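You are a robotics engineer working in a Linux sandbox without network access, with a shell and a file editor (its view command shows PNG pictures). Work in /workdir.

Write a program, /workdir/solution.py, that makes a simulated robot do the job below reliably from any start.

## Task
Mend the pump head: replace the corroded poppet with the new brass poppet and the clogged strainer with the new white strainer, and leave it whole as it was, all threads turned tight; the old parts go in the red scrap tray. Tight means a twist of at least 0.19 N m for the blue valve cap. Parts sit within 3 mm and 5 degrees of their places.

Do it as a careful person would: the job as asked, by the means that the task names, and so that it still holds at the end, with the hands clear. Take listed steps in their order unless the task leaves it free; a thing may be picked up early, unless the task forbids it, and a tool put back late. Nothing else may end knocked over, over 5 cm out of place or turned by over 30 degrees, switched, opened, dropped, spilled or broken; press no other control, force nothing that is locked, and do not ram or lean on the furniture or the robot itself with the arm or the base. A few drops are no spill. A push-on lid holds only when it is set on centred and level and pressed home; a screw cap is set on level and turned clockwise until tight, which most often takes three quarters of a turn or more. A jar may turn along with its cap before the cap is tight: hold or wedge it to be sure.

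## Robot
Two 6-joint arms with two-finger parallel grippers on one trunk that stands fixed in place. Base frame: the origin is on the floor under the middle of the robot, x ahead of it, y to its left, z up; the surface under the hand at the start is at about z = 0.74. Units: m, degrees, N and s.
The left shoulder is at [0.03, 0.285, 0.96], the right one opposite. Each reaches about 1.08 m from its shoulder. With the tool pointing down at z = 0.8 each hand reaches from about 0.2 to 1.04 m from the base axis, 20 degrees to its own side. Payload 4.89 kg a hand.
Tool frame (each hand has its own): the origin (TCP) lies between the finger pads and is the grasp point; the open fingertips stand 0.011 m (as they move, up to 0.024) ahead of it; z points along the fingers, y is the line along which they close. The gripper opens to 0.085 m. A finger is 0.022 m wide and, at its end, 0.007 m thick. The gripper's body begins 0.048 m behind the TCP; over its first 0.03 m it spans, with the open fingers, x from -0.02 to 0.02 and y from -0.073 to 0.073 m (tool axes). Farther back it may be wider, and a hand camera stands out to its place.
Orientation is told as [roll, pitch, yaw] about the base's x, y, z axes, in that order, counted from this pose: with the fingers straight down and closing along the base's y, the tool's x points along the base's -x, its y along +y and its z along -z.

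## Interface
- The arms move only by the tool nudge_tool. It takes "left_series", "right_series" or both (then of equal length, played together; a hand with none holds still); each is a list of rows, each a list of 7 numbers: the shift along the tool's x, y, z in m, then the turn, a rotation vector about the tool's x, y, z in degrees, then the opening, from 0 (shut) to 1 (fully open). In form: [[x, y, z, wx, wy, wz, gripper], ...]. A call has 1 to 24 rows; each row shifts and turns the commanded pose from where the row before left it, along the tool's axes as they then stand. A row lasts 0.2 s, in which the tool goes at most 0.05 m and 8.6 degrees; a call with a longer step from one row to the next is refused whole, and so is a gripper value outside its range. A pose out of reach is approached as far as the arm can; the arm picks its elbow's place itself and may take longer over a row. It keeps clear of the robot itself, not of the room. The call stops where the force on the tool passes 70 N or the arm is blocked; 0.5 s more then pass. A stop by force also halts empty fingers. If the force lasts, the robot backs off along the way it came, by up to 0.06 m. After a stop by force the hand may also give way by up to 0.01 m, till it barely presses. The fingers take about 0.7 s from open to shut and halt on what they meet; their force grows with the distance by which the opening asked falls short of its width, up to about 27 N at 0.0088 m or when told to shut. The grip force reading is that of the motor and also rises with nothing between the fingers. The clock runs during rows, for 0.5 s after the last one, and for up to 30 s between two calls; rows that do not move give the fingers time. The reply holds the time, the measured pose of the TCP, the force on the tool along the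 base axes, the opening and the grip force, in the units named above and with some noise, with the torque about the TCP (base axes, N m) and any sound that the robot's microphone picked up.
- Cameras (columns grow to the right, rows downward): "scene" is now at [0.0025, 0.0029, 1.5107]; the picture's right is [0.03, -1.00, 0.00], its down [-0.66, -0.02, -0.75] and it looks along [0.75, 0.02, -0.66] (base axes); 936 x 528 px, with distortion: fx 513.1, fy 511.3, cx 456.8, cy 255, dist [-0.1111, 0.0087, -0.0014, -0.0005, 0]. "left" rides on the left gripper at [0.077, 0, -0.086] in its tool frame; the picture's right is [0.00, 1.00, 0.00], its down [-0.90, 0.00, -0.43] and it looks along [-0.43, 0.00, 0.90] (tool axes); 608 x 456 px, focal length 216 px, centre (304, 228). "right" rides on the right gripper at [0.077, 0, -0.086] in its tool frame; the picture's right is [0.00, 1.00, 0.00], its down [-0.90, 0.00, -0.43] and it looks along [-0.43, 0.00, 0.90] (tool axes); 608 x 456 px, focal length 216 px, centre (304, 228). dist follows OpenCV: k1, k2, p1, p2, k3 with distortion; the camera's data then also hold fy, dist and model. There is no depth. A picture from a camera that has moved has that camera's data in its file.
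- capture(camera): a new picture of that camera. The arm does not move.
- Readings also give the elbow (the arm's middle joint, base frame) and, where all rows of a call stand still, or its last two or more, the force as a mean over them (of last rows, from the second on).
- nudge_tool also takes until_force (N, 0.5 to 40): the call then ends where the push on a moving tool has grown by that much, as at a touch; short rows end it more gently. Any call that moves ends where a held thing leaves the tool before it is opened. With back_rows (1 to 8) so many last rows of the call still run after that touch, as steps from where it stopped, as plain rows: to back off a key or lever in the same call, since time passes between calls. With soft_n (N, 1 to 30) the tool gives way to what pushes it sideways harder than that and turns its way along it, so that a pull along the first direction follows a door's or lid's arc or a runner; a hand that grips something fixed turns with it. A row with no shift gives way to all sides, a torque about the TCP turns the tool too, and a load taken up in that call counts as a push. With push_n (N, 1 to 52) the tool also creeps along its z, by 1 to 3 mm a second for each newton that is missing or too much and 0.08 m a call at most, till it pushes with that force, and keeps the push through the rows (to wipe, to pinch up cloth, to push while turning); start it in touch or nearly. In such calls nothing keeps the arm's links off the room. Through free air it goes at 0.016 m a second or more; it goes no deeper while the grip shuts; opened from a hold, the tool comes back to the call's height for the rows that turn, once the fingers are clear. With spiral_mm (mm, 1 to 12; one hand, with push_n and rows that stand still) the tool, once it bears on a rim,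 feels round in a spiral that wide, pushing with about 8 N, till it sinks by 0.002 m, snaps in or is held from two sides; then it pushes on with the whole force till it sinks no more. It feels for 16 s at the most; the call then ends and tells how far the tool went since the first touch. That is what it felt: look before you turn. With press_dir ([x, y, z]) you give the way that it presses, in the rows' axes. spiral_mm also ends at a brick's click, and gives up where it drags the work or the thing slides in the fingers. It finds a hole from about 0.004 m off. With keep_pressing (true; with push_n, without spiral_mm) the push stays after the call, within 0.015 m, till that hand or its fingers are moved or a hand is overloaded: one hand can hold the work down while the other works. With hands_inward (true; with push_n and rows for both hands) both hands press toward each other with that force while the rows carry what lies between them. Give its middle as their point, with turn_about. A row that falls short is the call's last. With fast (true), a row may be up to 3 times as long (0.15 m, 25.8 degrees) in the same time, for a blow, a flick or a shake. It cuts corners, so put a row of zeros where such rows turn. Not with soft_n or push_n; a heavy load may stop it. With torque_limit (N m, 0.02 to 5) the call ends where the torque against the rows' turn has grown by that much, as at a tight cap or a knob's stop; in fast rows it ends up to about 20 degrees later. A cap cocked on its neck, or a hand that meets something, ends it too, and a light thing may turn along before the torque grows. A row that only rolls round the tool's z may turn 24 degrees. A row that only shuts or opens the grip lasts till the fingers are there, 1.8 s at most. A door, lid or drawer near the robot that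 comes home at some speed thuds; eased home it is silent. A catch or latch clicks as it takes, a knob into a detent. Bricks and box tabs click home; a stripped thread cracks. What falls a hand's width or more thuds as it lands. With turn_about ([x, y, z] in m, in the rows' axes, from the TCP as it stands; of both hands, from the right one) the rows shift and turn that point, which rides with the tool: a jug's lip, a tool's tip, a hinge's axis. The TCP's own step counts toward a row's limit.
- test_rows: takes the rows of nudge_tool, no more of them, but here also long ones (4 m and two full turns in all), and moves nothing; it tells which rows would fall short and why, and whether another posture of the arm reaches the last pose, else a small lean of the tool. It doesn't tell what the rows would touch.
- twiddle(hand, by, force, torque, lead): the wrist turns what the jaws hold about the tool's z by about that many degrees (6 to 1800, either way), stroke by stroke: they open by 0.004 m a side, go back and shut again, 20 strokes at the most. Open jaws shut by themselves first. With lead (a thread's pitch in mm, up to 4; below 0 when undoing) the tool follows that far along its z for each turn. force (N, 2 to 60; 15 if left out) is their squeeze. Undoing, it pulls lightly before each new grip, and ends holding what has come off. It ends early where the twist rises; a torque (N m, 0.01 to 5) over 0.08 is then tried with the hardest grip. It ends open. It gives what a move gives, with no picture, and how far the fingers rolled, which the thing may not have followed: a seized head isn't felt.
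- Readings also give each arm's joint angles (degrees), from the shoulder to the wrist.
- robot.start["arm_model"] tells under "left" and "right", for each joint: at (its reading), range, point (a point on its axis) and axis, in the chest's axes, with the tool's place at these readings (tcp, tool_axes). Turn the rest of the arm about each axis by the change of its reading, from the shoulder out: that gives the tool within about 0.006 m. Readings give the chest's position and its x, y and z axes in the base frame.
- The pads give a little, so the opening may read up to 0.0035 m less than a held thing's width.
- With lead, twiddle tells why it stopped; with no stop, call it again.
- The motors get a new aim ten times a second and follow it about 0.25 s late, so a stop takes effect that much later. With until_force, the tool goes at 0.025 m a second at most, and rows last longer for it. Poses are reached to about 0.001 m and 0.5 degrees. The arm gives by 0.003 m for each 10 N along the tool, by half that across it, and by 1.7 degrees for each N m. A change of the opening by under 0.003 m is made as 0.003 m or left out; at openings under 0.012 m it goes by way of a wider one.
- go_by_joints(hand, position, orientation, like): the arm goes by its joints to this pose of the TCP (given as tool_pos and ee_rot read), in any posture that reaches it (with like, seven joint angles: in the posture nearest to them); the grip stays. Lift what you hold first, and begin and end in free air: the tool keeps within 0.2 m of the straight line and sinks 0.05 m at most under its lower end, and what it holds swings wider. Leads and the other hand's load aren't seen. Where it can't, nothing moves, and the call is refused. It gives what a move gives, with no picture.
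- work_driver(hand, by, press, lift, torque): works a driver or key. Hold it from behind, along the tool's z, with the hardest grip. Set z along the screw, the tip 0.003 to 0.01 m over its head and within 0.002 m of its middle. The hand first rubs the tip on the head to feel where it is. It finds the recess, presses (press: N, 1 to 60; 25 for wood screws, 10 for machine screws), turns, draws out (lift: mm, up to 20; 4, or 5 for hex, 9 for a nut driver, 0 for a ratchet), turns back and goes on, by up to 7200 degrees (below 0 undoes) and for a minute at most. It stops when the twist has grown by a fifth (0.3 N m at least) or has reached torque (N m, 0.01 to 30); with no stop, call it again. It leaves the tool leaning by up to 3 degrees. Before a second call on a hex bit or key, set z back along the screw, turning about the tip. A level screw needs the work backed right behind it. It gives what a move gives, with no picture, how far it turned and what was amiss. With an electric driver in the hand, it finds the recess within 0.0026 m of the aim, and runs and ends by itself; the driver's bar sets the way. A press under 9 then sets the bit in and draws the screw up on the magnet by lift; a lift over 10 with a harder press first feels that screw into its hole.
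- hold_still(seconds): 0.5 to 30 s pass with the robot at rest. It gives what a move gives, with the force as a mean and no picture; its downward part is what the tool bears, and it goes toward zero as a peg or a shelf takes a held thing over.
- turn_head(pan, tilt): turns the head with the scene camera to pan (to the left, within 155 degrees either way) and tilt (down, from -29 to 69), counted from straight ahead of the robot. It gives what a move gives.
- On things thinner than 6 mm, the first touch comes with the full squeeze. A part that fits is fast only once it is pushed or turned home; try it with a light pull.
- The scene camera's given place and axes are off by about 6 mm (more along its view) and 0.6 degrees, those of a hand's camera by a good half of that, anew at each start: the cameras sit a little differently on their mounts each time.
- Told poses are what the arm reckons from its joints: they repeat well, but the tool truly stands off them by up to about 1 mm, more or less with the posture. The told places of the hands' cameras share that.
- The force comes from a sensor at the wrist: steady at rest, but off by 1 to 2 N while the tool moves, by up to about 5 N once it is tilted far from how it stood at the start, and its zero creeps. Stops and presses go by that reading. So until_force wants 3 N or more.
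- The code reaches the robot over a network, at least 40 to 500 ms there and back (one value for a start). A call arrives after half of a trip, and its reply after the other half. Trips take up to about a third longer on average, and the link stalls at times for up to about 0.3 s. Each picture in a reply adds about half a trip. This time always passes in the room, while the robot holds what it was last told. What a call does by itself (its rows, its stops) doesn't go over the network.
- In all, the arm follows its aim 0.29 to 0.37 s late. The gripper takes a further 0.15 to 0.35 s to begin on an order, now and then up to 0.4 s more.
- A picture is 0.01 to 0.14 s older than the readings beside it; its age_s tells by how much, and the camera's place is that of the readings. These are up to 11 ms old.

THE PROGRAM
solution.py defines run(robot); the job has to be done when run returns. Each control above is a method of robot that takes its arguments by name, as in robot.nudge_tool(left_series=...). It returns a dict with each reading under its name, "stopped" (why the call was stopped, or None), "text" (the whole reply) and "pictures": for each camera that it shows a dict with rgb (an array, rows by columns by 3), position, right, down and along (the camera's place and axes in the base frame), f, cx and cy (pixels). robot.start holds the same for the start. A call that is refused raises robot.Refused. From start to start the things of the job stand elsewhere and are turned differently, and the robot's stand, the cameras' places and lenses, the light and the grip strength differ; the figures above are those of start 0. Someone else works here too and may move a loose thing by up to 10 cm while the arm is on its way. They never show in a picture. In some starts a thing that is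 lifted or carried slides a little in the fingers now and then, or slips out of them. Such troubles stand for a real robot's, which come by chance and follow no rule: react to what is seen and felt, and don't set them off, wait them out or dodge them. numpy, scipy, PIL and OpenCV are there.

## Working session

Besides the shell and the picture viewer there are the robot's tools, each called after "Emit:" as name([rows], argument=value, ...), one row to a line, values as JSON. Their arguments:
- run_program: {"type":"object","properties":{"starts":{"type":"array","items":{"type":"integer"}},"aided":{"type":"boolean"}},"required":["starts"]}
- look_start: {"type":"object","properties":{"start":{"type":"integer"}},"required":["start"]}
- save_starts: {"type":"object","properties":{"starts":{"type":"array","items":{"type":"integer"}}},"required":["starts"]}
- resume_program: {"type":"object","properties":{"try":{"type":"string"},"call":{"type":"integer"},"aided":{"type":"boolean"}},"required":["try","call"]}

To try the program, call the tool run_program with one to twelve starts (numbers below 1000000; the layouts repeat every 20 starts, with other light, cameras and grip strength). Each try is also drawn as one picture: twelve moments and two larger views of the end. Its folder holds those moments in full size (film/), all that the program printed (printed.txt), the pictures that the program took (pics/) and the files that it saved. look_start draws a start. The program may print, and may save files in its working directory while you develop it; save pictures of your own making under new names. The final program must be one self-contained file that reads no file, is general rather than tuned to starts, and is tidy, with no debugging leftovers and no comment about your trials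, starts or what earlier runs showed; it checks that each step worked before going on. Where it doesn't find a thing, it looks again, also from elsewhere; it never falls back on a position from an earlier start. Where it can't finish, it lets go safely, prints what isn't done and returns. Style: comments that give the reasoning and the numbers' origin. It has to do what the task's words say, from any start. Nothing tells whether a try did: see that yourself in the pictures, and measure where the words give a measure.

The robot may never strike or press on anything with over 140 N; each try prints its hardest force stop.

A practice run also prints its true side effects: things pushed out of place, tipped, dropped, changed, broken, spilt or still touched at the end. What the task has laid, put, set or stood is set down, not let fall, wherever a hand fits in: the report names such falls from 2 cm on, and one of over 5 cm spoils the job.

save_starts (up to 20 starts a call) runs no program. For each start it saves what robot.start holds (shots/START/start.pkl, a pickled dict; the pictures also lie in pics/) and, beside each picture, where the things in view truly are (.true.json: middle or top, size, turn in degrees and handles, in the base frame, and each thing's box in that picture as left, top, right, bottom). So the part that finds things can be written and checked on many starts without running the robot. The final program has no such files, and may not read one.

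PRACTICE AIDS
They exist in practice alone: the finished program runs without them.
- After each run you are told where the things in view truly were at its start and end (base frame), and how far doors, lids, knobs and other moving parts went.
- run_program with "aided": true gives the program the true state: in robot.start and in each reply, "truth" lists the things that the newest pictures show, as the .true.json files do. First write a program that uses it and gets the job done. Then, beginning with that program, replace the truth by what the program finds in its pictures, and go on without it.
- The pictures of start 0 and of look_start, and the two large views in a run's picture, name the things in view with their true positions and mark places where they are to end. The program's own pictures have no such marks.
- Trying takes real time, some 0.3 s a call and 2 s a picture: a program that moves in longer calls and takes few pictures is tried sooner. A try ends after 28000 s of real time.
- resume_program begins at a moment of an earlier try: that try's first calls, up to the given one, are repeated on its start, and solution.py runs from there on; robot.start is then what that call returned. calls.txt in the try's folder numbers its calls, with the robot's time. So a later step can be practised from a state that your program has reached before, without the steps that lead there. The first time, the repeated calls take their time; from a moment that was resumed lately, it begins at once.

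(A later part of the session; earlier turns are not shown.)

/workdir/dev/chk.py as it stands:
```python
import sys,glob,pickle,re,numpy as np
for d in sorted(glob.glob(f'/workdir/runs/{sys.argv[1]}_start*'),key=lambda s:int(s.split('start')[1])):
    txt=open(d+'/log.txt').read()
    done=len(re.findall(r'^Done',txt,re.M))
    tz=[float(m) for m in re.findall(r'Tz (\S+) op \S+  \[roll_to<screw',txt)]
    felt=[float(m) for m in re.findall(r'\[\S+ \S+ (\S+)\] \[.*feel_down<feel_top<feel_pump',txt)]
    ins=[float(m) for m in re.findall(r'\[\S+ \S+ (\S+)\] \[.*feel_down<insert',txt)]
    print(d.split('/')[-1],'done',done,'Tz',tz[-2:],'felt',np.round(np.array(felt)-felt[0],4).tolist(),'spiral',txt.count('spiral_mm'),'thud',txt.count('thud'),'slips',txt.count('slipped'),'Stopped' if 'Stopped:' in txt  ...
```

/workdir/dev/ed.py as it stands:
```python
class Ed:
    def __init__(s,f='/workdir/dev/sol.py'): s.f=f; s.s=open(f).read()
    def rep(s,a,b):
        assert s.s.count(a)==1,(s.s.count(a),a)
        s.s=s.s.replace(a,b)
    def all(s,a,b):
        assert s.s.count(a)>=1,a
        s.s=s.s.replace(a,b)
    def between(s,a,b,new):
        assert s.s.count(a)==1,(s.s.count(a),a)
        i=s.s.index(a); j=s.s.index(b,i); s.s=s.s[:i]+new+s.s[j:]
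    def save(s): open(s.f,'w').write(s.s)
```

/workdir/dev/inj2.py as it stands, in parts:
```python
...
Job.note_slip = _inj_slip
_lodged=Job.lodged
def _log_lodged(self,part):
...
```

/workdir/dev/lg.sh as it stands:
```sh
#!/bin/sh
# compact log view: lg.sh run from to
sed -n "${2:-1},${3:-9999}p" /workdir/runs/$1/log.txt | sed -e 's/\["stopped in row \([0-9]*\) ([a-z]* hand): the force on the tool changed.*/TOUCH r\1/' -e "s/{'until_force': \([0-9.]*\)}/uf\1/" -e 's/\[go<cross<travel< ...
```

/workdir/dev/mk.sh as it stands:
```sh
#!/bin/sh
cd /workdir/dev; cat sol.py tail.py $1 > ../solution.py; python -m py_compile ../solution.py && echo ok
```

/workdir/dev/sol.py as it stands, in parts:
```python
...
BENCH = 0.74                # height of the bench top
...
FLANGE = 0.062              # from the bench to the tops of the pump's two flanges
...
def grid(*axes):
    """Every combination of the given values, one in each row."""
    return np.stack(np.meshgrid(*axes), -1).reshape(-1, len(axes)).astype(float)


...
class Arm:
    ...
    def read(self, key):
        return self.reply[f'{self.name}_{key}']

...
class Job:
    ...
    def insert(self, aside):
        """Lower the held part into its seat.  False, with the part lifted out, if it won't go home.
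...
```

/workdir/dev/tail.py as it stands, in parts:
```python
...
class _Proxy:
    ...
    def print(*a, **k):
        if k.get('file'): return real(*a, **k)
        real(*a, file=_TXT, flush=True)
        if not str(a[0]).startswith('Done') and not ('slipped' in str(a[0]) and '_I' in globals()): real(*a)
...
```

View /workdir/runs/037_start101/film.png

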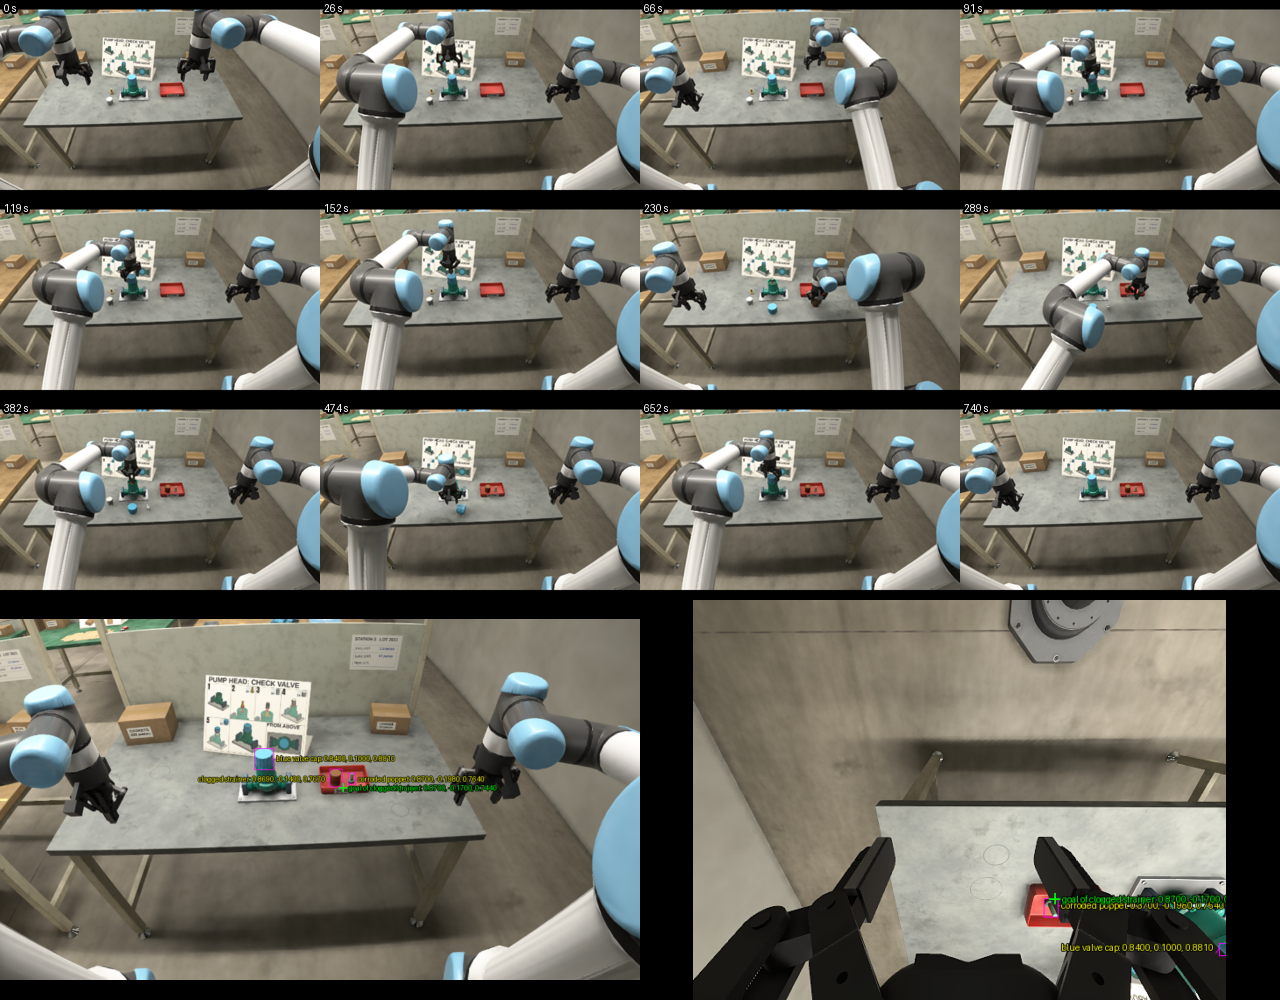

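```bash
cd /workdir/dev; W=170 ./lg.sh 037_start101 240 325 | cut -c1-170
```

```text
204 0.0 SHOT#31 left [take_from_bench<carry<close_pump]
     find valve cap 0.98 [0.6906 0.099  0.74   0.     0.    ]  cpu 0.3
205 466.3 l x2 [0.6915, 0.0985, 0.8205] [-0.2, -0.1, 0.0] F[0.6, 0.8, 0.1] Tz -0.01 op 0.082  [go<take_from_bench<carry<close_pump] 
206 467.4 l x2 [0.6904, 0.0987, 0.8205] [-0.2, -0.1, 0.0] F[0.3, 0.3, 0.1] Tz 0.0 op 0.082  [go<settle<take_from_bench<carry<close_pump] 
207 470.1 l x7 [0.6903, 0.0989, 0.7755] [-0.2, -0.1, 0.0] F[0.4, 0.3, -0.4] Tz 0.0 op 0.082 uf6 [go<take_from_bench<carry<close_pump] 
208 472.3 l x1 [0.6903, 0.0989, 0.7757] [-0.2, -0.1, 0.0] F[0.1, 0.2, 0.2] Tz 0.01 op 0.0572  [grip<close_on<take_from_bench<carry<close_pump] 
209 474.1 l x6 [0.6901, 0.0988, 0.8356] [-0.3, -0.3, 0.0] F[0.4, 0.6, -0.2] Tz -0.01 op 0.0464  [go<rise<take_from_bench<carry<close_pump] ['stopped in row 6 (left hand):
Looking again, as the valve cap slipped out of the fingers.
210 477.6 hold_still x0 [0.5, -0.4187, 1.0009] [-0.4, 0.2, -0.3] F[0.0, 0.5, 0.6] Tz 0.02 op 0.0356 {'seconds': 3} [note_slip<carry<close_pump] 
211 479.1 l x4 [0.6903, 0.0987, 0.8655] [-0.3, -0.3, 0.0] F[0.5, 0.8, -0.8] Tz -0.01 op 0.0488  [go<rise<note_slip<carry<close_pump] 
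212 484.1 l x20 [0.8399, 0.1001, 0.9812] [-0.1, -0.1, -120.0] F[0.5, 0.4, -0.4] Tz 0.01 op 0.0848  [T<view_over<sight_on_pump] 
213 0.0 SHOT#32 left [view_over<sight_on_pump<search]
214 490.3 l x24 [0.8401, 0.0995, 0.9655] [0.0, 0.0, 44.6] F[0.4, 0.9, -0.2] Tz 0.02 op 0.0848  [T<view_over<sight_on_pump] 
215 493.5 l x12 [0.8401, 0.0997, 0.9647] [0.1, -0.1, 120.1] F[0.1, 0.2, 0.0] Tz 0.0 op 0.0848  [T<view_over<sight_on_pump] 
216 0.0 SHOT#33 left [view_over<sight_on_pump<search]
217 498.7 l x19 [0.8401, 0.1, 0.9648] [-0.1, -0.1, 0.0] F[1.0, 0.2, -0.5] Tz 0.0 op 0.0848  [T<view_over<sight_on_pump] 
218 0.0 SHOT#34 left [view_over<sight_on_pump<search]
219 501.8 l x9 [0.69, 0.0991, 0.9402] [-0.2, -0.1, 30.0] F[0.6, 1.0, -0.2] Tz 0.0 op 0.0848  [T<view_over<search_bench] 
220 0.0 SHOT#35 left [view_over<search_bench<search]
     find valve cap 0.56 [0.6797 0.0469 0.74   0.     0.    ]  cpu 0.3
     find valve cap 0.78 [  0.6848   0.0455   0.74   172.0755  90.    ]  cpu 1.1
221 508.8 l x18 [0.5, 0.4193, 1.0014] [0.1, 0.0, -0.1] F[1.0, 0.5, -0.4] Tz 0.0 op 0.0848  [go<cross<park<travel<take_from_bench] 
222 514.4 r x24 [0.6812, 0.046, 0.83] [-0.6, -25.8, -8.1] F[-0.4, -0.1, 0.5] Tz 0.02 op 0.0816  [T<take_from_bench<carry] 
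223 0.0 SHOT#36 right [take_from_bench<carry<close_pump]
     find valve cap 0.51 [0.6791 0.0478 0.74   0.     0.    ]  cpu 0.2
     find valve cap 0.88 [ 0.6839  0.0391  0.74   77.3738 90.    ]  cpu 1.0
224 520.7 r x15 [0.6859, 0.0383, 0.8307] [0.4, -25.4, 76.9] F[-0.5, -0.5, 1.5] Tz 0.0 op 0.0816  [T<take_from_bench<carry] 
225 0.0 SHOT#37 right [take_from_bench<carry<close_pump]
     find valve cap 0.34 [0.6783 0.0473 0.74   0.     0.    ]  cpu 0.2
     find valve cap 0.78 [ 0.6789  0.0413  0.74   75.432  90.    ]  cpu 1.0
226 523.3 r x2 [0.6807, 0.0406, 0.8153] [0.4, -25.4, 76.9] F[-0.3, -0.8, 1.8] Tz 0.02 op 0.0816  [go<take_from_bench<carry<close_pump] 
227 524.4 r x2 [0.6791, 0.0426, 0.8185] [0.4, -25.4, 76.9] F[-0.3, 0.1, 1.8] Tz 0.0 op 0.0816  [go<settle<take_from_bench<carry<close_pump] 
228 525.6 r x2 [0.6791, 0.0417, 0.8184] [0.4, -25.4, 76.9] F[-0.2, -0.9, 1.4] Tz 0.02 op 0.0816  [go<settle<take_from_bench<carry<close_pump] 
229 528.3 r x7 [0.6793, 0.041, 0.7738] [0.4, -25.4, 76.9] F[0.0, -0.6, 1.4] Tz 0.04 op 0.0816 uf6 [go<take_from_bench<carry<close_pump] 
230 529.6 r x1 [0.6792, 0.041, 0.7738] [0.4, -25.4, 76.9] F[-0.3, -0.4, 1.2] Tz 0.02 op 0.0576  [grip<close_on<take_from_bench<carry<close_pump] 
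231 531.3 r x5 [0.6791, 0.0412, 0.8341] [0.4, -25.4, 76.9] F[-0.4, -0.3, 0.9] Tz 0.0 op 0.0576  [go<rise<take_from_bench<carry<close_pump] 
232 538.2 r x24 [0.6929, 0.075, 0.8314] [-1.0, 63.6, -61.2] F[1.1, -2.2, 2.7] Tz 0.01 op 0.0576  [T<set_down<carry] 
233 539.4 r x2 [0.6929, 0.075, 0.8313] [-0.9, 63.5, -61.1] F[1.2, -2.2, 2.5] Tz 0.02 op 0.0576  [T<set_down<carry] 
234 0.0 SHOT#38 right [anything_moved<set_down<carry]
235 541.8 r x5 [0.6928, 0.0753, 0.7993] [-1.0, 63.5, -61.1] F[1.9, -1.7, 3.4] Tz 0.15 op 0.0576 uf4.0 [go<set_down<carry<close_pump] 
236 544.9 r x20 [0.6928, 0.0755, 0.7703] [-0.7, 63.7, -60.9] F[2.0, -3.0, 4.1] Tz 0.06 op 0.0576 uf4.0 [go<rise<feel_down<set_down<carry] TOUCH r12
237 546.4 r x1 [0.6928, 0.0755, 0.7703] [-0.7, 63.8, -60.8] F[1.6, -2.5, 3.6] Tz 0.07 op 0.0816  [grip<release<set_down<carry<close_pump] 
238 548.4 r x6 [0.7062, 0.0516, 0.8337] [-0.7, 63.7, -60.9] F[1.9, -2.2, 2.9] Tz 0.1 op 0.0816  [go<release<set_down<carry<close_pump] 
239 554.0 r x24 [0.5013, -0.421, 1.0003] [-0.2, 0.2, 0.2] F[0.5, 0.3, 0.3] Tz 0.02 op 0.0816  [go<cross<park<travel<view_over] 
240 558.7 l x20 [0.8392, 0.0986, 0.9731] [-0.1, 0.2, -120.2] F[-0.1, 0.3, -0.2] Tz 0.01 op 0.0848  [T<view_over<sight_on_pump] 
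241 0.0 SHOT#39 left [view_over<sight_on_pump<search]
242 565.0 l x24 [0.839, 0.0991, 0.9664] [0.1, 0.2, 44.4] F[-0.1, 0.4, -0.6] Tz 0.01 op 0.0848  [T<view_over<sight_on_pump] 
243 568.2 l x12 [0.8396, 0.0991, 0.9658] [0.0, -0.2, 120.0] F[0.5, 0.3, -0.5] Tz 0.0 op 0.0848  [T<view_over<sight_on_pump] 
244 0.0 SHOT#40 left [view_over<sight_on_pump<search]
245 573.4 l x19 [0.8397, 0.0987, 0.9659] [0.4, -0.2, -0.1] F[0.4, 0.2, 0.2] Tz -0.01 op 0.0848  [T<view_over<sight_on_pump] 
246 0.0 SHOT#41 left [view_over<sight_on_pump<search]
247 576.7 l x10 [0.6897, 0.0796, 0.9406] [0.2, 0.0, -29.8] F[0.4, 0.2, -0.1] Tz 0.01 op 0.0848  [T<view_over<search_bench] 
248 0.0 SHOT#42 left [view_over<search_bench<search]
     find valve cap 1.10 [0.6917 0.0789 0.74   0.     0.    ]  cpu 0.3
     find valve cap 1.07 [  0.6931   0.078    0.74   -21.5786 180.    ]  cpu 1.1
249 582.8 l x7 [0.6913, 0.0787, 0.8362] [0.3, 0.1, -0.3] F[-0.2, 0.4, 0.4] Tz 0.01 op 0.082  [T<take_from_bench<carry] 
250 0.0 SHOT#43 left [take_from_bench<carry<close_pump]
     find valve cap 1.00 [0.6909 0.0797 0.74   0.     0.    ]  cpu 0.2
     find valve cap 0.56 [ 0.6817  0.0708  0.74   19.3779 90.    ]  cpu 0.9
251 586.3 l x3 [0.6901, 0.0795, 0.8293] [0.3, 0.2, -0.3] F[0.5, 0.3, 0.2] Tz 0.01 op 0.0  [T<feel_top<feel_ends] 
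252 587.2 l x1 [0.6901, 0.0795, 0.8293] [0.3, 0.2, -0.3] F[0.1, 0.0, -0.3] Tz 0.01 op 0.0  [grip<feel_top<feel_ends<take_from_bench<carry] 
253 588.3 l x2 [0.6913, 0.0797, 0.8292] [0.3, 0.2, -0.3] F[0.4, 0.5, -0.2] Tz 0.0 op 0.0  [go<settle<feel_top<feel_ends<take_from_bench] 
254 590.8 l x10 [0.6913, 0.0796, 0.8125] [0.3, 0.2, -0.3] F[0.5, 0.1, 0.7] Tz 0.0 op 0.0 uf4.0 [go<rise<feel_down<feel_top<feel_ends] TOUCH r9
255 592.1 l x3 [0.6912, 0.0797, 0.8286] [0.3, 0.2, -0.3] F[-0.1, 0.1, -0.1] Tz -0.01 op 0.0  [go<rise<feel_top<feel_ends<take_from_bench] 
256 596.5 l x7 [0.6912, 0.0799, 0.8355] [-0.2, -0.1, -29.7] F[0.5, 0.6, -0.9] Tz -0.01 op 0.0816  [T<take_from_bench<carry] 
257 0.0 SHOT#44 left [take_from_bench<carry<close_pump]
     find valve cap 1.08 [0.691  0.0796 0.74   0.     0.    ]  cpu 0.3
     find valve cap 0.58 [ 0.6817  0.0817  0.74   91.368  90.    ]  cpu 1.0
258 599.2 l x2 [0.6911, 0.0796, 0.8211] [-0.2, -0.1, -29.6] F[0.1, 0.5, 0.2] Tz 0.01 op 0.0816  [go<take_from_bench<carry<close_pump] 
259 601.9 l x7 [0.6913, 0.0791, 0.776] [-0.2, -0.1, -29.6] F[0.1, 0.3, -0.2] Tz 0.0 op 0.0816 uf6 [go<take_from_bench<carry<close_pump] 
260 603.9 l x1 [0.6914, 0.0792, 0.7761] [-0.1, -0.1, -29.6] F[0.1, -0.4, -0.4] Tz 0.01 op 0.0572  [grip<close_on<take_from_bench<carry<close_pump] 
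261 605.8 l x6 [0.691, 0.0794, 0.8357] [-0.1, -0.1, -29.6] F[0.1, 0.4, -1.2] Tz -0.01 op 0.0572  [go<rise<take_from_bench<carry<close_pump] 
262 608.8 l x11 [0.8394, 0.1011, 0.9651] [-0.1, -0.2, 0.0] F[-0.5, 0.6, -0.7] Tz 0.0 op 0.0572  [T<insert<carry] 
263 609.9 l x2 [0.8413, 0.1002, 0.9651] [-0.1, -0.2, 0.0] F[-0.2, 0.4, -1.1] Tz 0.0 op 0.0572  [go<settle<insert<carry<close_pump] 
264 611.1 l x2 [0.8404, 0.0999, 0.9651] [-0.1, -0.2, 0.0] F[-0.2, 0.2, -1.2] Tz 0.01 op 0.0572  [go<settle<insert<carry<close_pump] 
265 616.2 l x24 [0.8407, 0.0999, 0.8982] [-0.1, -0.2, 0.0] F[0.0, 0.9, -0.1] Tz -0.01 op 0.0572 uf4.0 [go<rise<feel_down<insert<carry] TOUCH r23
266 617.7 l x1 [0.8407, 0.0999, 0.8982] [-0.1, -0.2, 0.0] F[0.2, 0.4, -0.5] Tz 0.0 op 0.0824  [grip<release<insert<carry<close_pump] 
267 619.4 l x5 [0.8404, 0.0998, 0.9484] [-0.1, -0.2, 0.0] F[0.0, 0.7, -0.4] Tz -0.01 op 0.0824  [go<release<insert<carry<close_pump] 
268 621.5 l x3 [0.8398, 0.0998, 0.9509] [-0.1, -0.2, 0.0] F[0.2, 0.3, -0.3] Tz -0.01 op 0.0  [T<feel_top<feel_pump] 
269 622.4 l x1 [0.8398, 0.0998, 0.9509] [-0.1, -0.2, 0.0] F[0.1, 0.1, -0.1] Tz 0.0 op 0.0  [grip<feel_top<feel_pump<seated<carry] 
270 624.7 l x10 [0.8397, 0.0996, 0.9345] [-0.1, -0.2, 0.0] F[0.5, 0.2, 0.5] Tz 0.01 op 0.0 uf4.0 [go<rise<feel_down<feel_top<feel_pump] TOUCH r8
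271 626.0 l x3 [0.8399, 0.1004, 0.9506] [-0.1, -0.2, 0.0] F[0.1, 0.2, -0.9] Tz -0.02 op 0.0  [go<rise<feel_top<feel_pump<seated] 
272 627.3 l x3 [0.84, 0.1009, 0.9491] [-0.1, 0.2, 0.0] F[0.3, 0.3, -0.6] Tz 0.01 op 0.082  [T<over_pump<screw] 
273 628.5 l x2 [0.8401, 0.0999, 0.9491] [-0.1, 0.2, 0.0] F[0.3, 0.3, -0.4] Tz 0.01 op 0.082  [go<settle<over_pump<screw<close_pump] 
274 631.5 l x8 [0.8399, 0.0996, 0.8951] [-0.1, 0.1, 0.0] F[-0.2, 0.1, 0.0] Tz 0.01 op 0.082 uf6 [go<rise<over_pump<screw<close_pump] 
275 633.9 l x8 [0.8398, 0.0996, 0.8949] [0.1, 0.1, 150.3] F[-0.2, 0.4, 0.2] Tz 0.01 op 0.082  [roll_to<stroke<screw<close_pump] 
```

```bash
cd /workdir/dev; cat > e_tmp.py <<'EOF'
from ed import Ed
e=Ed()
e.rep('''            ledge = grid(self.well[0] + np.arange(-0.021, 0.022, 0.003),
                         self.well[1] + np.outer([1, -1], np.arange(0.05, 0.093, 0.003)), [BENCH + FLANGE], 0, 0)
            poses = np.vstack([poses, ledge])
''','''            x, y = np.arange(-0.021, 0.022, 0.003), np.outer([1, -1], np.arange(0.05, 0.093, 0.003))
            poses = np.vstack([poses, grid(self.well[0] + x, self.well[1] + y, BENCH + FLANGE, 0, 0)])
''')
e.save()
EOF
python e_tmp.py; awk 'length>110{print FILENAME": "FNR": "length}' sol.py; python - <<'EOF'
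import sys; sys.path.insert(0,'/workdir/dev')
import sol, numpy as np
x, y = np.arange(-0.021, 0.022, 0.003), np.outer([1, -1], np.arange(0.05, 0.093, 0.003))
g=sol.grid(0.84+x,0.1+y,sol.BENCH+sol.FLANGE,0,0); print(g.shape,g[:2],g[-1])
EOF
./mk.sh
```

```text
(450, 5) [[0.819 0.15  0.802 0.    0.   ]
 [0.822 0.15  0.802 0.    0.   ]] [0.861 0.008 0.802 0.    0.   ]
ok
```

Emit:
run_program(starts=[104,105,106,107,108,109,110,111,112,113,114,115])

```text
start 104: the program ran to its end; ended at 708 s after 274 calls; force stops 0; side effects: none; picture: runs/038_start104/film.png
truly, at the start (base frame, m): brass poppet middle [0.849, 0.082, 0.76], turned -12.0 degrees; white strainer middle [0.928, 0.082, 0.763], turned -63.0 degrees; blue valve cap middle [0.84, -0.05, 0.881], turned -90.0 degrees; red scrap tray top [0.87, -0.32, 0.744], turned -90.0 degrees
truly, at the end (base frame, m): brass poppet middle [0.84, -0.05, 0.872], turned 71.0 degrees; valve spring middle [0.84, -0.05, 0.878], turned -90.0 degrees; white strainer middle [0.84, -0.05, 0.875], turned -63.0 degrees; blue valve cap middle [0.84, -0.05, 0.881], turned -6.0 degrees; corroded poppet middle [0.868, -0.351, 0.764], turned -180.0 degrees; clogged strainer middle [0.869, -0.291, 0.767], turned -90.0 degrees; red scrap tray top [0.87, -0.32, 0.744], turned -90.0 degrees
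calls 274 cpu 62

start 105: the program ran to its end; ended at 666 s after 278 calls; force stops 0; side effects: none; picture: runs/038_start105/film.png
truly, at the start (base frame, m): brass poppet middle [0.857, 0.23, 0.76], turned -49.0 degrees; white strainer middle [0.734, 0.099, 0.763], turned -177.0 degrees; blue valve cap middle [0.84, 0.05, 0.881], turned -90.0 degrees; red scrap tray top [0.87, -0.22, 0.744], turned -90.0 degrees
truly, at the end (base frame, m): blue valve cap middle [0.84, 0.05, 0.881], turned -8.0 degrees; corroded poppet middle [0.87, -0.19, 0.764], turned -180.0 degrees; clogged strainer middle [0.868, -0.252, 0.767], turned -90.0 degrees; red scrap tray top [0.87, -0.22, 0.744], turned -90.0 degrees
calls 278 cpu 65

start 106: the program ran to its end; ended at 633 s after 293 calls; force stops 0; side effects: none; picture: runs/038_start106/film.png
truly, at the start (base frame, m): brass poppet middle [0.731, 0.139, 0.76], turned -141.0 degrees; white strainer middle [0.919, -0.102, 0.763], turned -41.0 degrees; blue valve cap middle [0.84, 0.0, 0.881], turned -90.0 degrees; red scrap tray top [0.87, -0.27, 0.744], turned -90.0 degrees
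truly, at the end (base frame, m): brass poppet middle [0.84, -0.001, 0.872], turned -136.0 degrees; white strainer middle [0.839, 0.0, 0.875], turned -26.0 degrees; blue valve cap middle [0.84, 0.0, 0.881], turned -108.0 degrees; corroded poppet middle [0.871, -0.242, 0.764], turned -180.0 degrees; clogged strainer middle [0.87, -0.301, 0.767], turned -90.0 degrees; red scrap tray top [0.87, -0.27, 0.744], turned -90.0 degrees
Looking again, as the valve cap slipped out of the fingers.
calls 293 cpu 62

start 107: the program ran to its end; ended at 584 s after 239 calls; force stops 0; side effects: none; picture: runs/038_start107/film.png
truly, at the start (base frame, m): brass poppet middle [0.665, -0.004, 0.76], turned 114.0 degrees; white strainer middle [0.73, 0.133, 0.763], turned 137.0 degrees; blue valve cap middle [0.84, 0.0, 0.881], turned -90.0 degrees; red scrap tray top [0.87, -0.27, 0.744], turned -90.0 degrees
truly, at the end (base frame, m): brass poppet middle [0.84, -0.001, 0.872], turned 119.0 degrees; white strainer middle [0.841, 0.0, 0.875], turned 137.0 degrees; blue valve cap middle [0.84, 0.0, 0.881], turned -4.0 degrees; corroded poppet middle [0.87, -0.243, 0.764], turned 0.0 degrees; clogged strainer middle [0.87, -0.302, 0.767], turned -90.0 degrees; red scrap tray top [0.87, -0.27, 0.744], turned -90.0 degrees
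calls 239 cpu 50

start 108: the program ran to its end; ended at 590 s after 275 calls; force stops 0; side effects: none; picture: runs/038_start108/film.png
truly, at the start (base frame, m): brass poppet middle [0.884, 0.236, 0.76], turned 8.0 degrees; white strainer middle [0.799, 0.2, 0.763], turned 32.0 degrees; blue valve cap middle [0.84, 0.0, 0.881], turned -90.0 degrees; red scrap tray top [0.87, -0.27, 0.744], turned -90.0 degrees
truly, at the end (base frame, m): white strainer middle [0.84, -0.001, 0.875], turned 33.0 degrees; blue valve cap middle [0.84, 0.0, 0.881], turned -5.0 degrees; corroded poppet middle [0.872, -0.302, 0.764], turned -180.0 degrees; clogged strainer middle [0.87, -0.241, 0.767], turned -90.0 degrees; red scrap tray top [0.87, -0.27, 0.744], turned -90.0 degrees
calls 275 cpu 61

start 109: the program ran to its end; ended at 661 s after 279 calls; force stops 0; side effects: none; picture: runs/038_start109/film.png
truly, at the start (base frame, m): brass poppet middle [0.744, 0.143, 0.76], turned 54.0 degrees; white strainer middle [0.967, 0.096, 0.763], turned -10.0 degrees; blue valve cap middle [0.84, -0.05, 0.881], turned -90.0 degrees; red scrap tray top [0.87, -0.32, 0.744], turned -90.0 degrees
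truly, at the end (base frame, m): white strainer middle [0.84, -0.05, 0.875], turned 19.0 degrees; blue valve cap middle [0.84, -0.05, 0.881], turned -7.0 degrees; corroded poppet middle [0.868, -0.29, 0.764], turned -180.0 degrees; clogged strainer middle [0.87, -0.332, 0.767], turned -90.0 degrees; red scrap tray top [0.87, -0.32, 0.744], turned -90.0 degrees
calls 279 cpu 66

start 110: the program ran to its end; ended at 606 s after 271 calls; force stops 0; side effects: none; picture: runs/038_start110/film.png
truly, at the start (base frame, m): brass poppet middle [0.871, 0.24, 0.76], turned -48.0 degrees; white strainer middle [0.71, -0.084, 0.763], turned -89.0 degrees; blue valve cap middle [0.84, 0.0, 0.881], turned -90.0 degrees; red scrap tray top [0.87, -0.27, 0.744], turned -90.0 degrees
truly, at the end (base frame, m): brass poppet middle [0.84, 0.0, 0.872], turned -47.0 degrees; white strainer middle [0.84, -0.001, 0.875], turned -89.0 degrees; blue valve cap middle [0.84, 0.0, 0.881], turned -8.0 degrees; corroded poppet middle [0.87, -0.241, 0.764], turned -180.0 degrees; clogged strainer middle [0.87, -0.284, 0.767], turned -90.0 degrees; red scrap tray top [0.87, -0.27, 0.744], turned -90.0 degrees
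calls 271 cpu 54

start 111: the program ran to its end; ended at 678 s after 293 calls; force stops 0; side effects: none; picture: runs/038_start111/film.png
truly, at the start (base frame, m): brass poppet middle [0.81, 0.152, 0.76], turned -95.0 degrees; white strainer middle [0.742, 0.226, 0.763], turned 176.0 degrees; blue valve cap middle [0.84, 0.0, 0.881], turned -90.0 degrees; red scrap tray top [0.87, -0.27, 0.744], turned -90.0 degrees
truly, at the end (base frame, m): white strainer middle [0.839, 0.0, 0.875], turned 175.0 degrees; blue valve cap middle [0.84, 0.0, 0.881], turned -7.0 degrees; corroded poppet middle [0.87, -0.242, 0.764], turned -179.0 degrees; clogged strainer middle [0.869, -0.285, 0.767], turned -89.0 degrees; red scrap tray top [0.87, -0.27, 0.744], turned -90.0 degrees
calls 293 cpu 62

start 112: the program ran to its end; ended at 745 s after 285 calls; force stops 0; side effects: none; picture: runs/038_start112/film.png
truly, at the start (base frame, m): brass poppet middle [0.686, 0.04, 0.76], turned 128.0 degrees; white strainer middle [0.952, 0.145, 0.763], turned 143.0 degrees; blue valve cap middle [0.84, -0.1, 0.881], turned -90.0 degrees; red scrap tray top [0.87, -0.37, 0.744], turned -90.0 degrees
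truly, at the end (base frame, m): white strainer middle [0.84, -0.1, 0.875], turned 173.0 degrees; blue valve cap middle [0.84, -0.1, 0.881], turned -10.0 degrees; corroded poppet middle [0.871, -0.402, 0.764], turned -180.0 degrees; clogged strainer middle [0.867, -0.341, 0.767], turned -90.0 degrees; red scrap tray top [0.87, -0.37, 0.744], turned -90.0 degrees; red scrap tray middle [0.87, -0.37, 0.757], turned -90.0 degrees
Looking again, as the spring slipped out of the fingers.
calls 285 cpu 69

start 113: the program ran to its end; ended at 545 s after 251 calls; force stops 0; side effects: none; picture: runs/038_start113/film.png
truly, at the start (base frame, m): brass poppet middle [0.671, 0.031, 0.76], turned 11.0 degrees; white strainer middle [0.748, 0.218, 0.763], turned -143.0 degrees; blue valve cap middle [0.84, -0.05, 0.881], turned -90.0 degrees; red scrap tray top [0.87, -0.32, 0.744], turned -90.0 degrees
truly, at the end (base frame, m): white strainer middle [0.84, -0.05, 0.875], turned -143.0 degrees; blue valve cap middle [0.84, -0.05, 0.881], turned -6.0 degrees; corroded poppet middle [0.869, -0.292, 0.764], turned -179.0 degrees; clogged strainer middle [0.868, -0.35, 0.767], turned -90.0 degrees; red scrap tray top [0.87, -0.32, 0.744], turned -90.0 degrees
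calls 251 cpu 56

start 114: the program ran to its end; ended at 601 s after 261 calls; force stops 0; side effects: none; picture: runs/038_start114/film.png
truly, at the start (base frame, m): brass poppet middle [0.747, -0.032, 0.76], turned -51.0 degrees; white strainer middle [0.923, 0.131, 0.763], turned 147.0 degrees; blue valve cap middle [0.84, 0.0, 0.881], turned -90.0 degrees; red scrap tray top [0.87, -0.27, 0.744], turned -90.0 degrees
truly, at the end (base frame, m): white strainer middle [0.84, 0.0, 0.875], turned 132.0 degrees; blue valve cap middle [0.84, 0.0, 0.881], turned -7.0 degrees; corroded poppet middle [0.87, -0.3, 0.764], turned 0.0 degrees; clogged strainer middle [0.869, -0.24, 0.767], turned -90.0 degrees; red scrap tray top [0.87, -0.27, 0.744], turned -90.0 degrees
calls 261 cpu 54

start 115: the program ran to its end; ended at 609 s after 261 calls; force stops 0; side effects: none; picture: runs/038_start115/film.png
truly, at the start (base frame, m): brass poppet middle [0.827, 0.28, 0.76], turned -13.0 degrees; white strainer middle [0.694, 0.208, 0.763], turned -100.0 degrees; blue valve cap middle [0.84, 0.0, 0.881], turned -90.0 degrees; red scrap tray top [0.87, -0.27, 0.744], turned -90.0 degrees
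truly, at the end (base frame, m): brass poppet middle [0.84, -0.001, 0.872], turned -13.0 degrees; valve spring middle [0.839, -0.001, 0.878], turned -90.0 degrees; white strainer middle [0.841, 0.0, 0.875], turned -101.0 degrees; blue valve cap middle [0.84, 0.0, 0.881], turned -5.0 degrees; corroded poppet middle [0.868, -0.3, 0.764], turned -180.0 degrees; clogged strainer middle [0.869, -0.241, 0.767], turned -90.0 degrees; red scrap tray top [0.87, -0.27, 0.744], turned -90.0 degrees
calls 261 cpu 56
```

```bash
cd /workdir/dev; python chk.py 038; cat ../runs/038_start104/printed.txt; ls ../runs/038_start104
```

```text
038_start104 done 10 Tz [0.32, 0.35] felt [0.0, 0.0061, -0.013, -0.0109, -0.006, 0.0063, 0.0002] spiral 1 thud 0 slips 0 
038_start105 done 10 Tz [0.3, 0.32] felt [0.0, 0.0063, -0.0129, -0.0109, -0.0058, 0.0062, 0.0002] spiral 1 thud 0 slips 0 
038_start106 done 10 Tz [0.3, 0.31] felt [0.0, 0.0058, 0.0058, -0.0133, -0.0112, -0.0064, 0.0058, -0.0002] spiral 1 thud 0 slips 1 
038_start107 done 10 Tz [0.31, 0.33] felt [0.0, 0.0058, -0.0132, -0.0112, -0.0062, 0.0061, 0.0] spiral 1 thud 0 slips 0 
038_start108 done 10 Tz [0.33, 0.34] felt [0.0, 0.0058, -0.0134, -0.0112, -0.0063, 0.006, -0.0003] spiral 0 thud 0 slips 0 
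038_start109 done 10 Tz [0.32, 0.35] felt [0.0, 0.0064, -0.0129, -0.0108, -0.0059, 0.0061, 0.0] spiral 1 thud 0 slips 0 
038_start110 done 10 Tz [0.35, 0.37] felt [0.0, 0.0059, -0.0132, -0.0114, -0.0062, 0.006, -0.0002] spiral 1 thud 0 slips 0 
038_start111 done 10 Tz [0.34, 0.37] felt [0.0, 0.0058, -0.0133, -0.0111, -0.0062, 0.0061, 0.0001] spiral 2 thud 0 slips 0 
038_start112 done 10 Tz [0.33, 0.34] felt [0.0, 0.006, -0.0133, -0.0111, -0.0064, 0.0061, 0.0001] spiral 1 thud 0 slips 1 
038_start113 done 10 Tz [0.32, 0.33] felt [0.0, 0.0059, -0.0133, -0.0114, -0.0061, 0.0059, -0.0001] spiral 0 thud 0 slips 0 
038_start114 done 10 Tz [0.31, 0.32] felt [0.0, 0.0059, -0.0133, -0.0112, -0.0061, 0.0061, -0.0001] spiral 1 thud 0 slips 0 
038_start115 done 10 Tz [0.32, 0.35] felt [0.0, 0.0058, -0.0133, -0.0112, -0.0061, 0.006, 0.0] spiral 2 thud 0 slips 0 
calls 274 cpu 62
calls.txt
film
film.png
log.pkl
log.txt
pics
printed.txt
solution.py
```

```bash
cd /workdir/dev; n=$(grep -n "slipped" ../runs/037_start97/log.txt | cut -d: -f1); W=210 ./lg.sh 037_start97 $((n-5)) $((n+36)) | cut -c1-210; grep -l "slipped" ../runs/0{18,20,23,25,26,37,38}_*/printed.txt ../runs/016_*/printed.txt | xargs grep -h "slipped" | sort | uniq -c
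```

```text
86 191.8 r x2 [0.8397, -0.0005, 0.9363] [0.2, 0.1, 0.1] F[-0.2, 0.1, 0.1] Tz 0.0 op 0.064  [go<settle<over_pump<take_from_pump<carry] 
87 194.6 r x7 [0.8396, -0.0006, 0.8915] [0.2, 0.1, 0.1] F[0.4, -0.3, 0.4] Tz 0.01 op 0.064 uf6 [go<rise<over_pump<take_from_pump<carry] 
88 196.9 r x1 [0.8396, -0.0006, 0.8916] [0.2, 0.1, 0.1] F[0.4, -0.4, 0.3] Tz 0.01 op 0.0401  [grip<close_on<take_from_pump<carry] 
89 200.8 r x16 [0.8401, -0.0002, 0.9616] [0.2, 0.1, 0.1] F[0.1, 0.1, 0.1] Tz 0.0 op 0.0401 uf8.0 [go<rise<lift_out<take_from_pump<carry] 
90 203.9 r x15 [0.8615, -0.1859, 0.8709] [-0.2, 0.2, 0.1] F[0.2, 0.1, 0.4] Tz 0.0 op 0.0312  [T<set_down<carry] ['heard: thud', 'stopped in row 11 (right hand): the held thing left the tool; the commanded pose 
Looking again, as the clogged strainer slipped out of the fingers.
91 207.5 hold_still x0 [0.8615, -0.1858, 0.871] [-0.2, 0.1, 0.1] F[0.2, 0.2, 0.3] Tz 0.0 op 0.0312 {'seconds': 3} [note_slip<carry] 
92 209.1 r x4 [0.8617, -0.1859, 0.9005] [-0.2, 0.1, 0.1] F[0.4, 0.0, 0.2] Tz -0.01 op 0.0312  [go<rise<note_slip<carry] 
93 214.0 r x20 [0.8316, -0.0054, 0.9776] [0.1, 0.0, -119.8] F[0.2, -0.3, 0.5] Tz 0.0 op 0.0851  [T<view_over<sight_on_pump] 
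94 0.0 SHOT#16 right [view_over<sight_on_pump<search]
95 220.2 r x24 [0.8314, -0.0049, 0.9621] [0.2, 0.1, 44.8] F[-0.2, -0.2, -0.1] Tz -0.01 op 0.0851  [T<view_over<sight_on_pump] 
96 223.4 r x12 [0.8313, -0.0049, 0.9647] [0.0, 0.0, 120.2] F[0.1, -0.1, -0.3] Tz 0.01 op 0.0851  [T<view_over<sight_on_pump] 
97 0.0 SHOT#17 right [view_over<sight_on_pump<search]
98 228.6 r x19 [0.8313, -0.0049, 0.9622] [-0.2, 0.0, 0.1] F[0.1, -0.1, 0.3] Tz 0.0 op 0.0851  [T<view_over<sight_on_pump] 
99 0.0 SHOT#18 right [view_over<sight_on_pump<search]
100 232.2 r x11 [0.8618, -0.1853, 0.9399] [0.0, 0.1, 30.0] F[0.4, 0.3, 0.0] Tz 0.0 op 0.0851  [T<view_over<search_bench] 
101 0.0 SHOT#19 right [view_over<search_bench<search]
     find clogged strainer 0.79 [ 0.8585 -0.1348  0.74    0.      0.    ]  cpu 0.2
     find clogged strainer 0.79 [  0.8586  -0.1346   0.74   -24.3002 180.    ]  cpu 0.9
102 238.2 r x11 [0.8582, -0.1346, 0.8392] [0.1, 0.2, 90.0] F[0.4, 0.0, 0.4] Tz 0.0 op 0.0644  [T<take_from_bench<carry] 
103 0.0 SHOT#20 right [take_from_bench<carry]
     find clogged strainer 0.82 [ 0.8574 -0.1356  0.74    0.      0.    ]  cpu 0.2
     find clogged strainer 0.83 [  0.8572  -0.1353   0.74   -23.367  180.    ]  cpu 0.8
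104 240.7 r x2 [0.8576, -0.1353, 0.8247] [0.1, 0.2, 89.9] F[0.1, -0.2, 0.5] Tz 0.02 op 0.0644  [go<take_from_bench<carry] 
105 243.5 r x7 [0.8572, -0.1353, 0.7791] [0.2, 0.2, 89.9] F[0.3, -0.1, 0.0] Tz 0.03 op 0.0644 uf6 [go<take_from_bench<carry] 
106 245.7 r x1 [0.8572, -0.1353, 0.7792] [0.2, 0.2, 89.9] F[0.3, 0.1, 0.1] Tz 0.02 op 0.0391  [grip<close_on<take_from_bench<carry] 
107 247.7 r x6 [0.8575, -0.1352, 0.8396] [0.2, 0.2, 89.9] F[-0.2, -0.1, -0.1] Tz -0.02 op 0.0391  [go<rise<take_from_bench<carry] 
108 251.7 r x15 [0.8693, -0.2549, 0.8419] [0.2, 0.0, 0.7] F[0.1, -0.1, 0.2] Tz 0.0 op 0.0391  [T<set_down<carry] 
109 0.0 SHOT#21 right [anything_moved<set_down<carry]
     find scrap tray 0.51 [ 0.8698 -0.2713  0.74   -0.2592  0.    ]  cpu 0.5
110 254.8 r x5 [0.8695, -0.2549, 0.8105] [0.2, 0.0, 0.7] F[0.1, 0.1, 0.5] Tz 0.01 op 0.0391 uf4.0 [go<set_down<carry] 
111 257.8 r x20 [0.8694, -0.2546, 0.7833] [0.2, 0.0, 0.8] F[0.4, 0.0, 1.7] Tz 0.02 op 0.0391 uf4.0 [go<rise<feel_down<set_down<carry] TOUCH r12
112 259.1 r x1 [0.8694, -0.2546, 0.7832] [0.2, 0.0, 0.8] F[0.0, 0.0, 0.3] Tz 0.02 op 0.0644  [grip<release<set_down<carry] 
113 260.9 r x5 [0.8697, -0.2545, 0.8334] [0.2, 0.0, 0.8] F[0.7, 0.2, 0.2] Tz 0.0 op 0.0644  [go<release<set_down<carry] 
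114 0.0 SHOT#22 right [set_down<carry]
     find clogged strainer 0.90 [ 0.8691 -0.2543  0.744   0.      0.    ]  cpu 0.2
     find clogged strainer 0.90 [  0.8693  -0.2543   0.744  -24.3002 180.    ]  cpu 0.8
Done: scrap the clogged strainer.
115 265.9 r x14 [0.8406, 0.0002, 0.9301] [-0.4, 0.0, -0.2] F[0.2, -0.1, -0.1] Tz 0.0 op 0.0431  [T<over_pump<take_from_pump] 
116 267.0 r x2 [0.8407, 0.0001, 0.9312] [-0.3, -0.1, -0.3] F[0.5, -0.1, 0.3] Tz 0.01 op 0.0431  [go<settle<over_pump<take_from_pump<carry] 
117 268.2 r x2 [0.8399, -0.0007, 0.9322] [-0.3, -0.1, -0.3] F[0.0, -0.1, 0.5] Tz -0.01 op 0.0431  [go<settle<over_pump<take_from_pump<carry] 
118 269.4 r x2 [0.8399, -0.0005, 0.9312] [-0.3, -0.1, -0.3] F[0.2, 0.1, 0.3] Tz 0.01 op 0.0431  [go<settle<over_pump<take_from_pump<carry] 
      1 Looking again, as the brass poppet slipped out of the fingers.
      1 Looking again, as the clogged strainer slipped out of the fingers.
      1 Looking again, as the spring slipped out of the fingers.
      2 Looking again, as the valve cap slipped out of the fingers.
      1 Looking again, as the white strainer slipped out of the fingers.
      2 The brass poppet slipped out of the fingers.
      2 The spring slipped out of the fingers.
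      2 The valve cap slipped out of the fingers.
```

```bash
cd /workdir/dev; python - <<'EOF'
s=open('inj2.py').read()
s=s[:s.index('_lodged=Job.lodged')]+'_SEED=3\n'
open('inj3.py','w').write(s)
EOF
./mk.sh inj3.py
```

```text
ok
```

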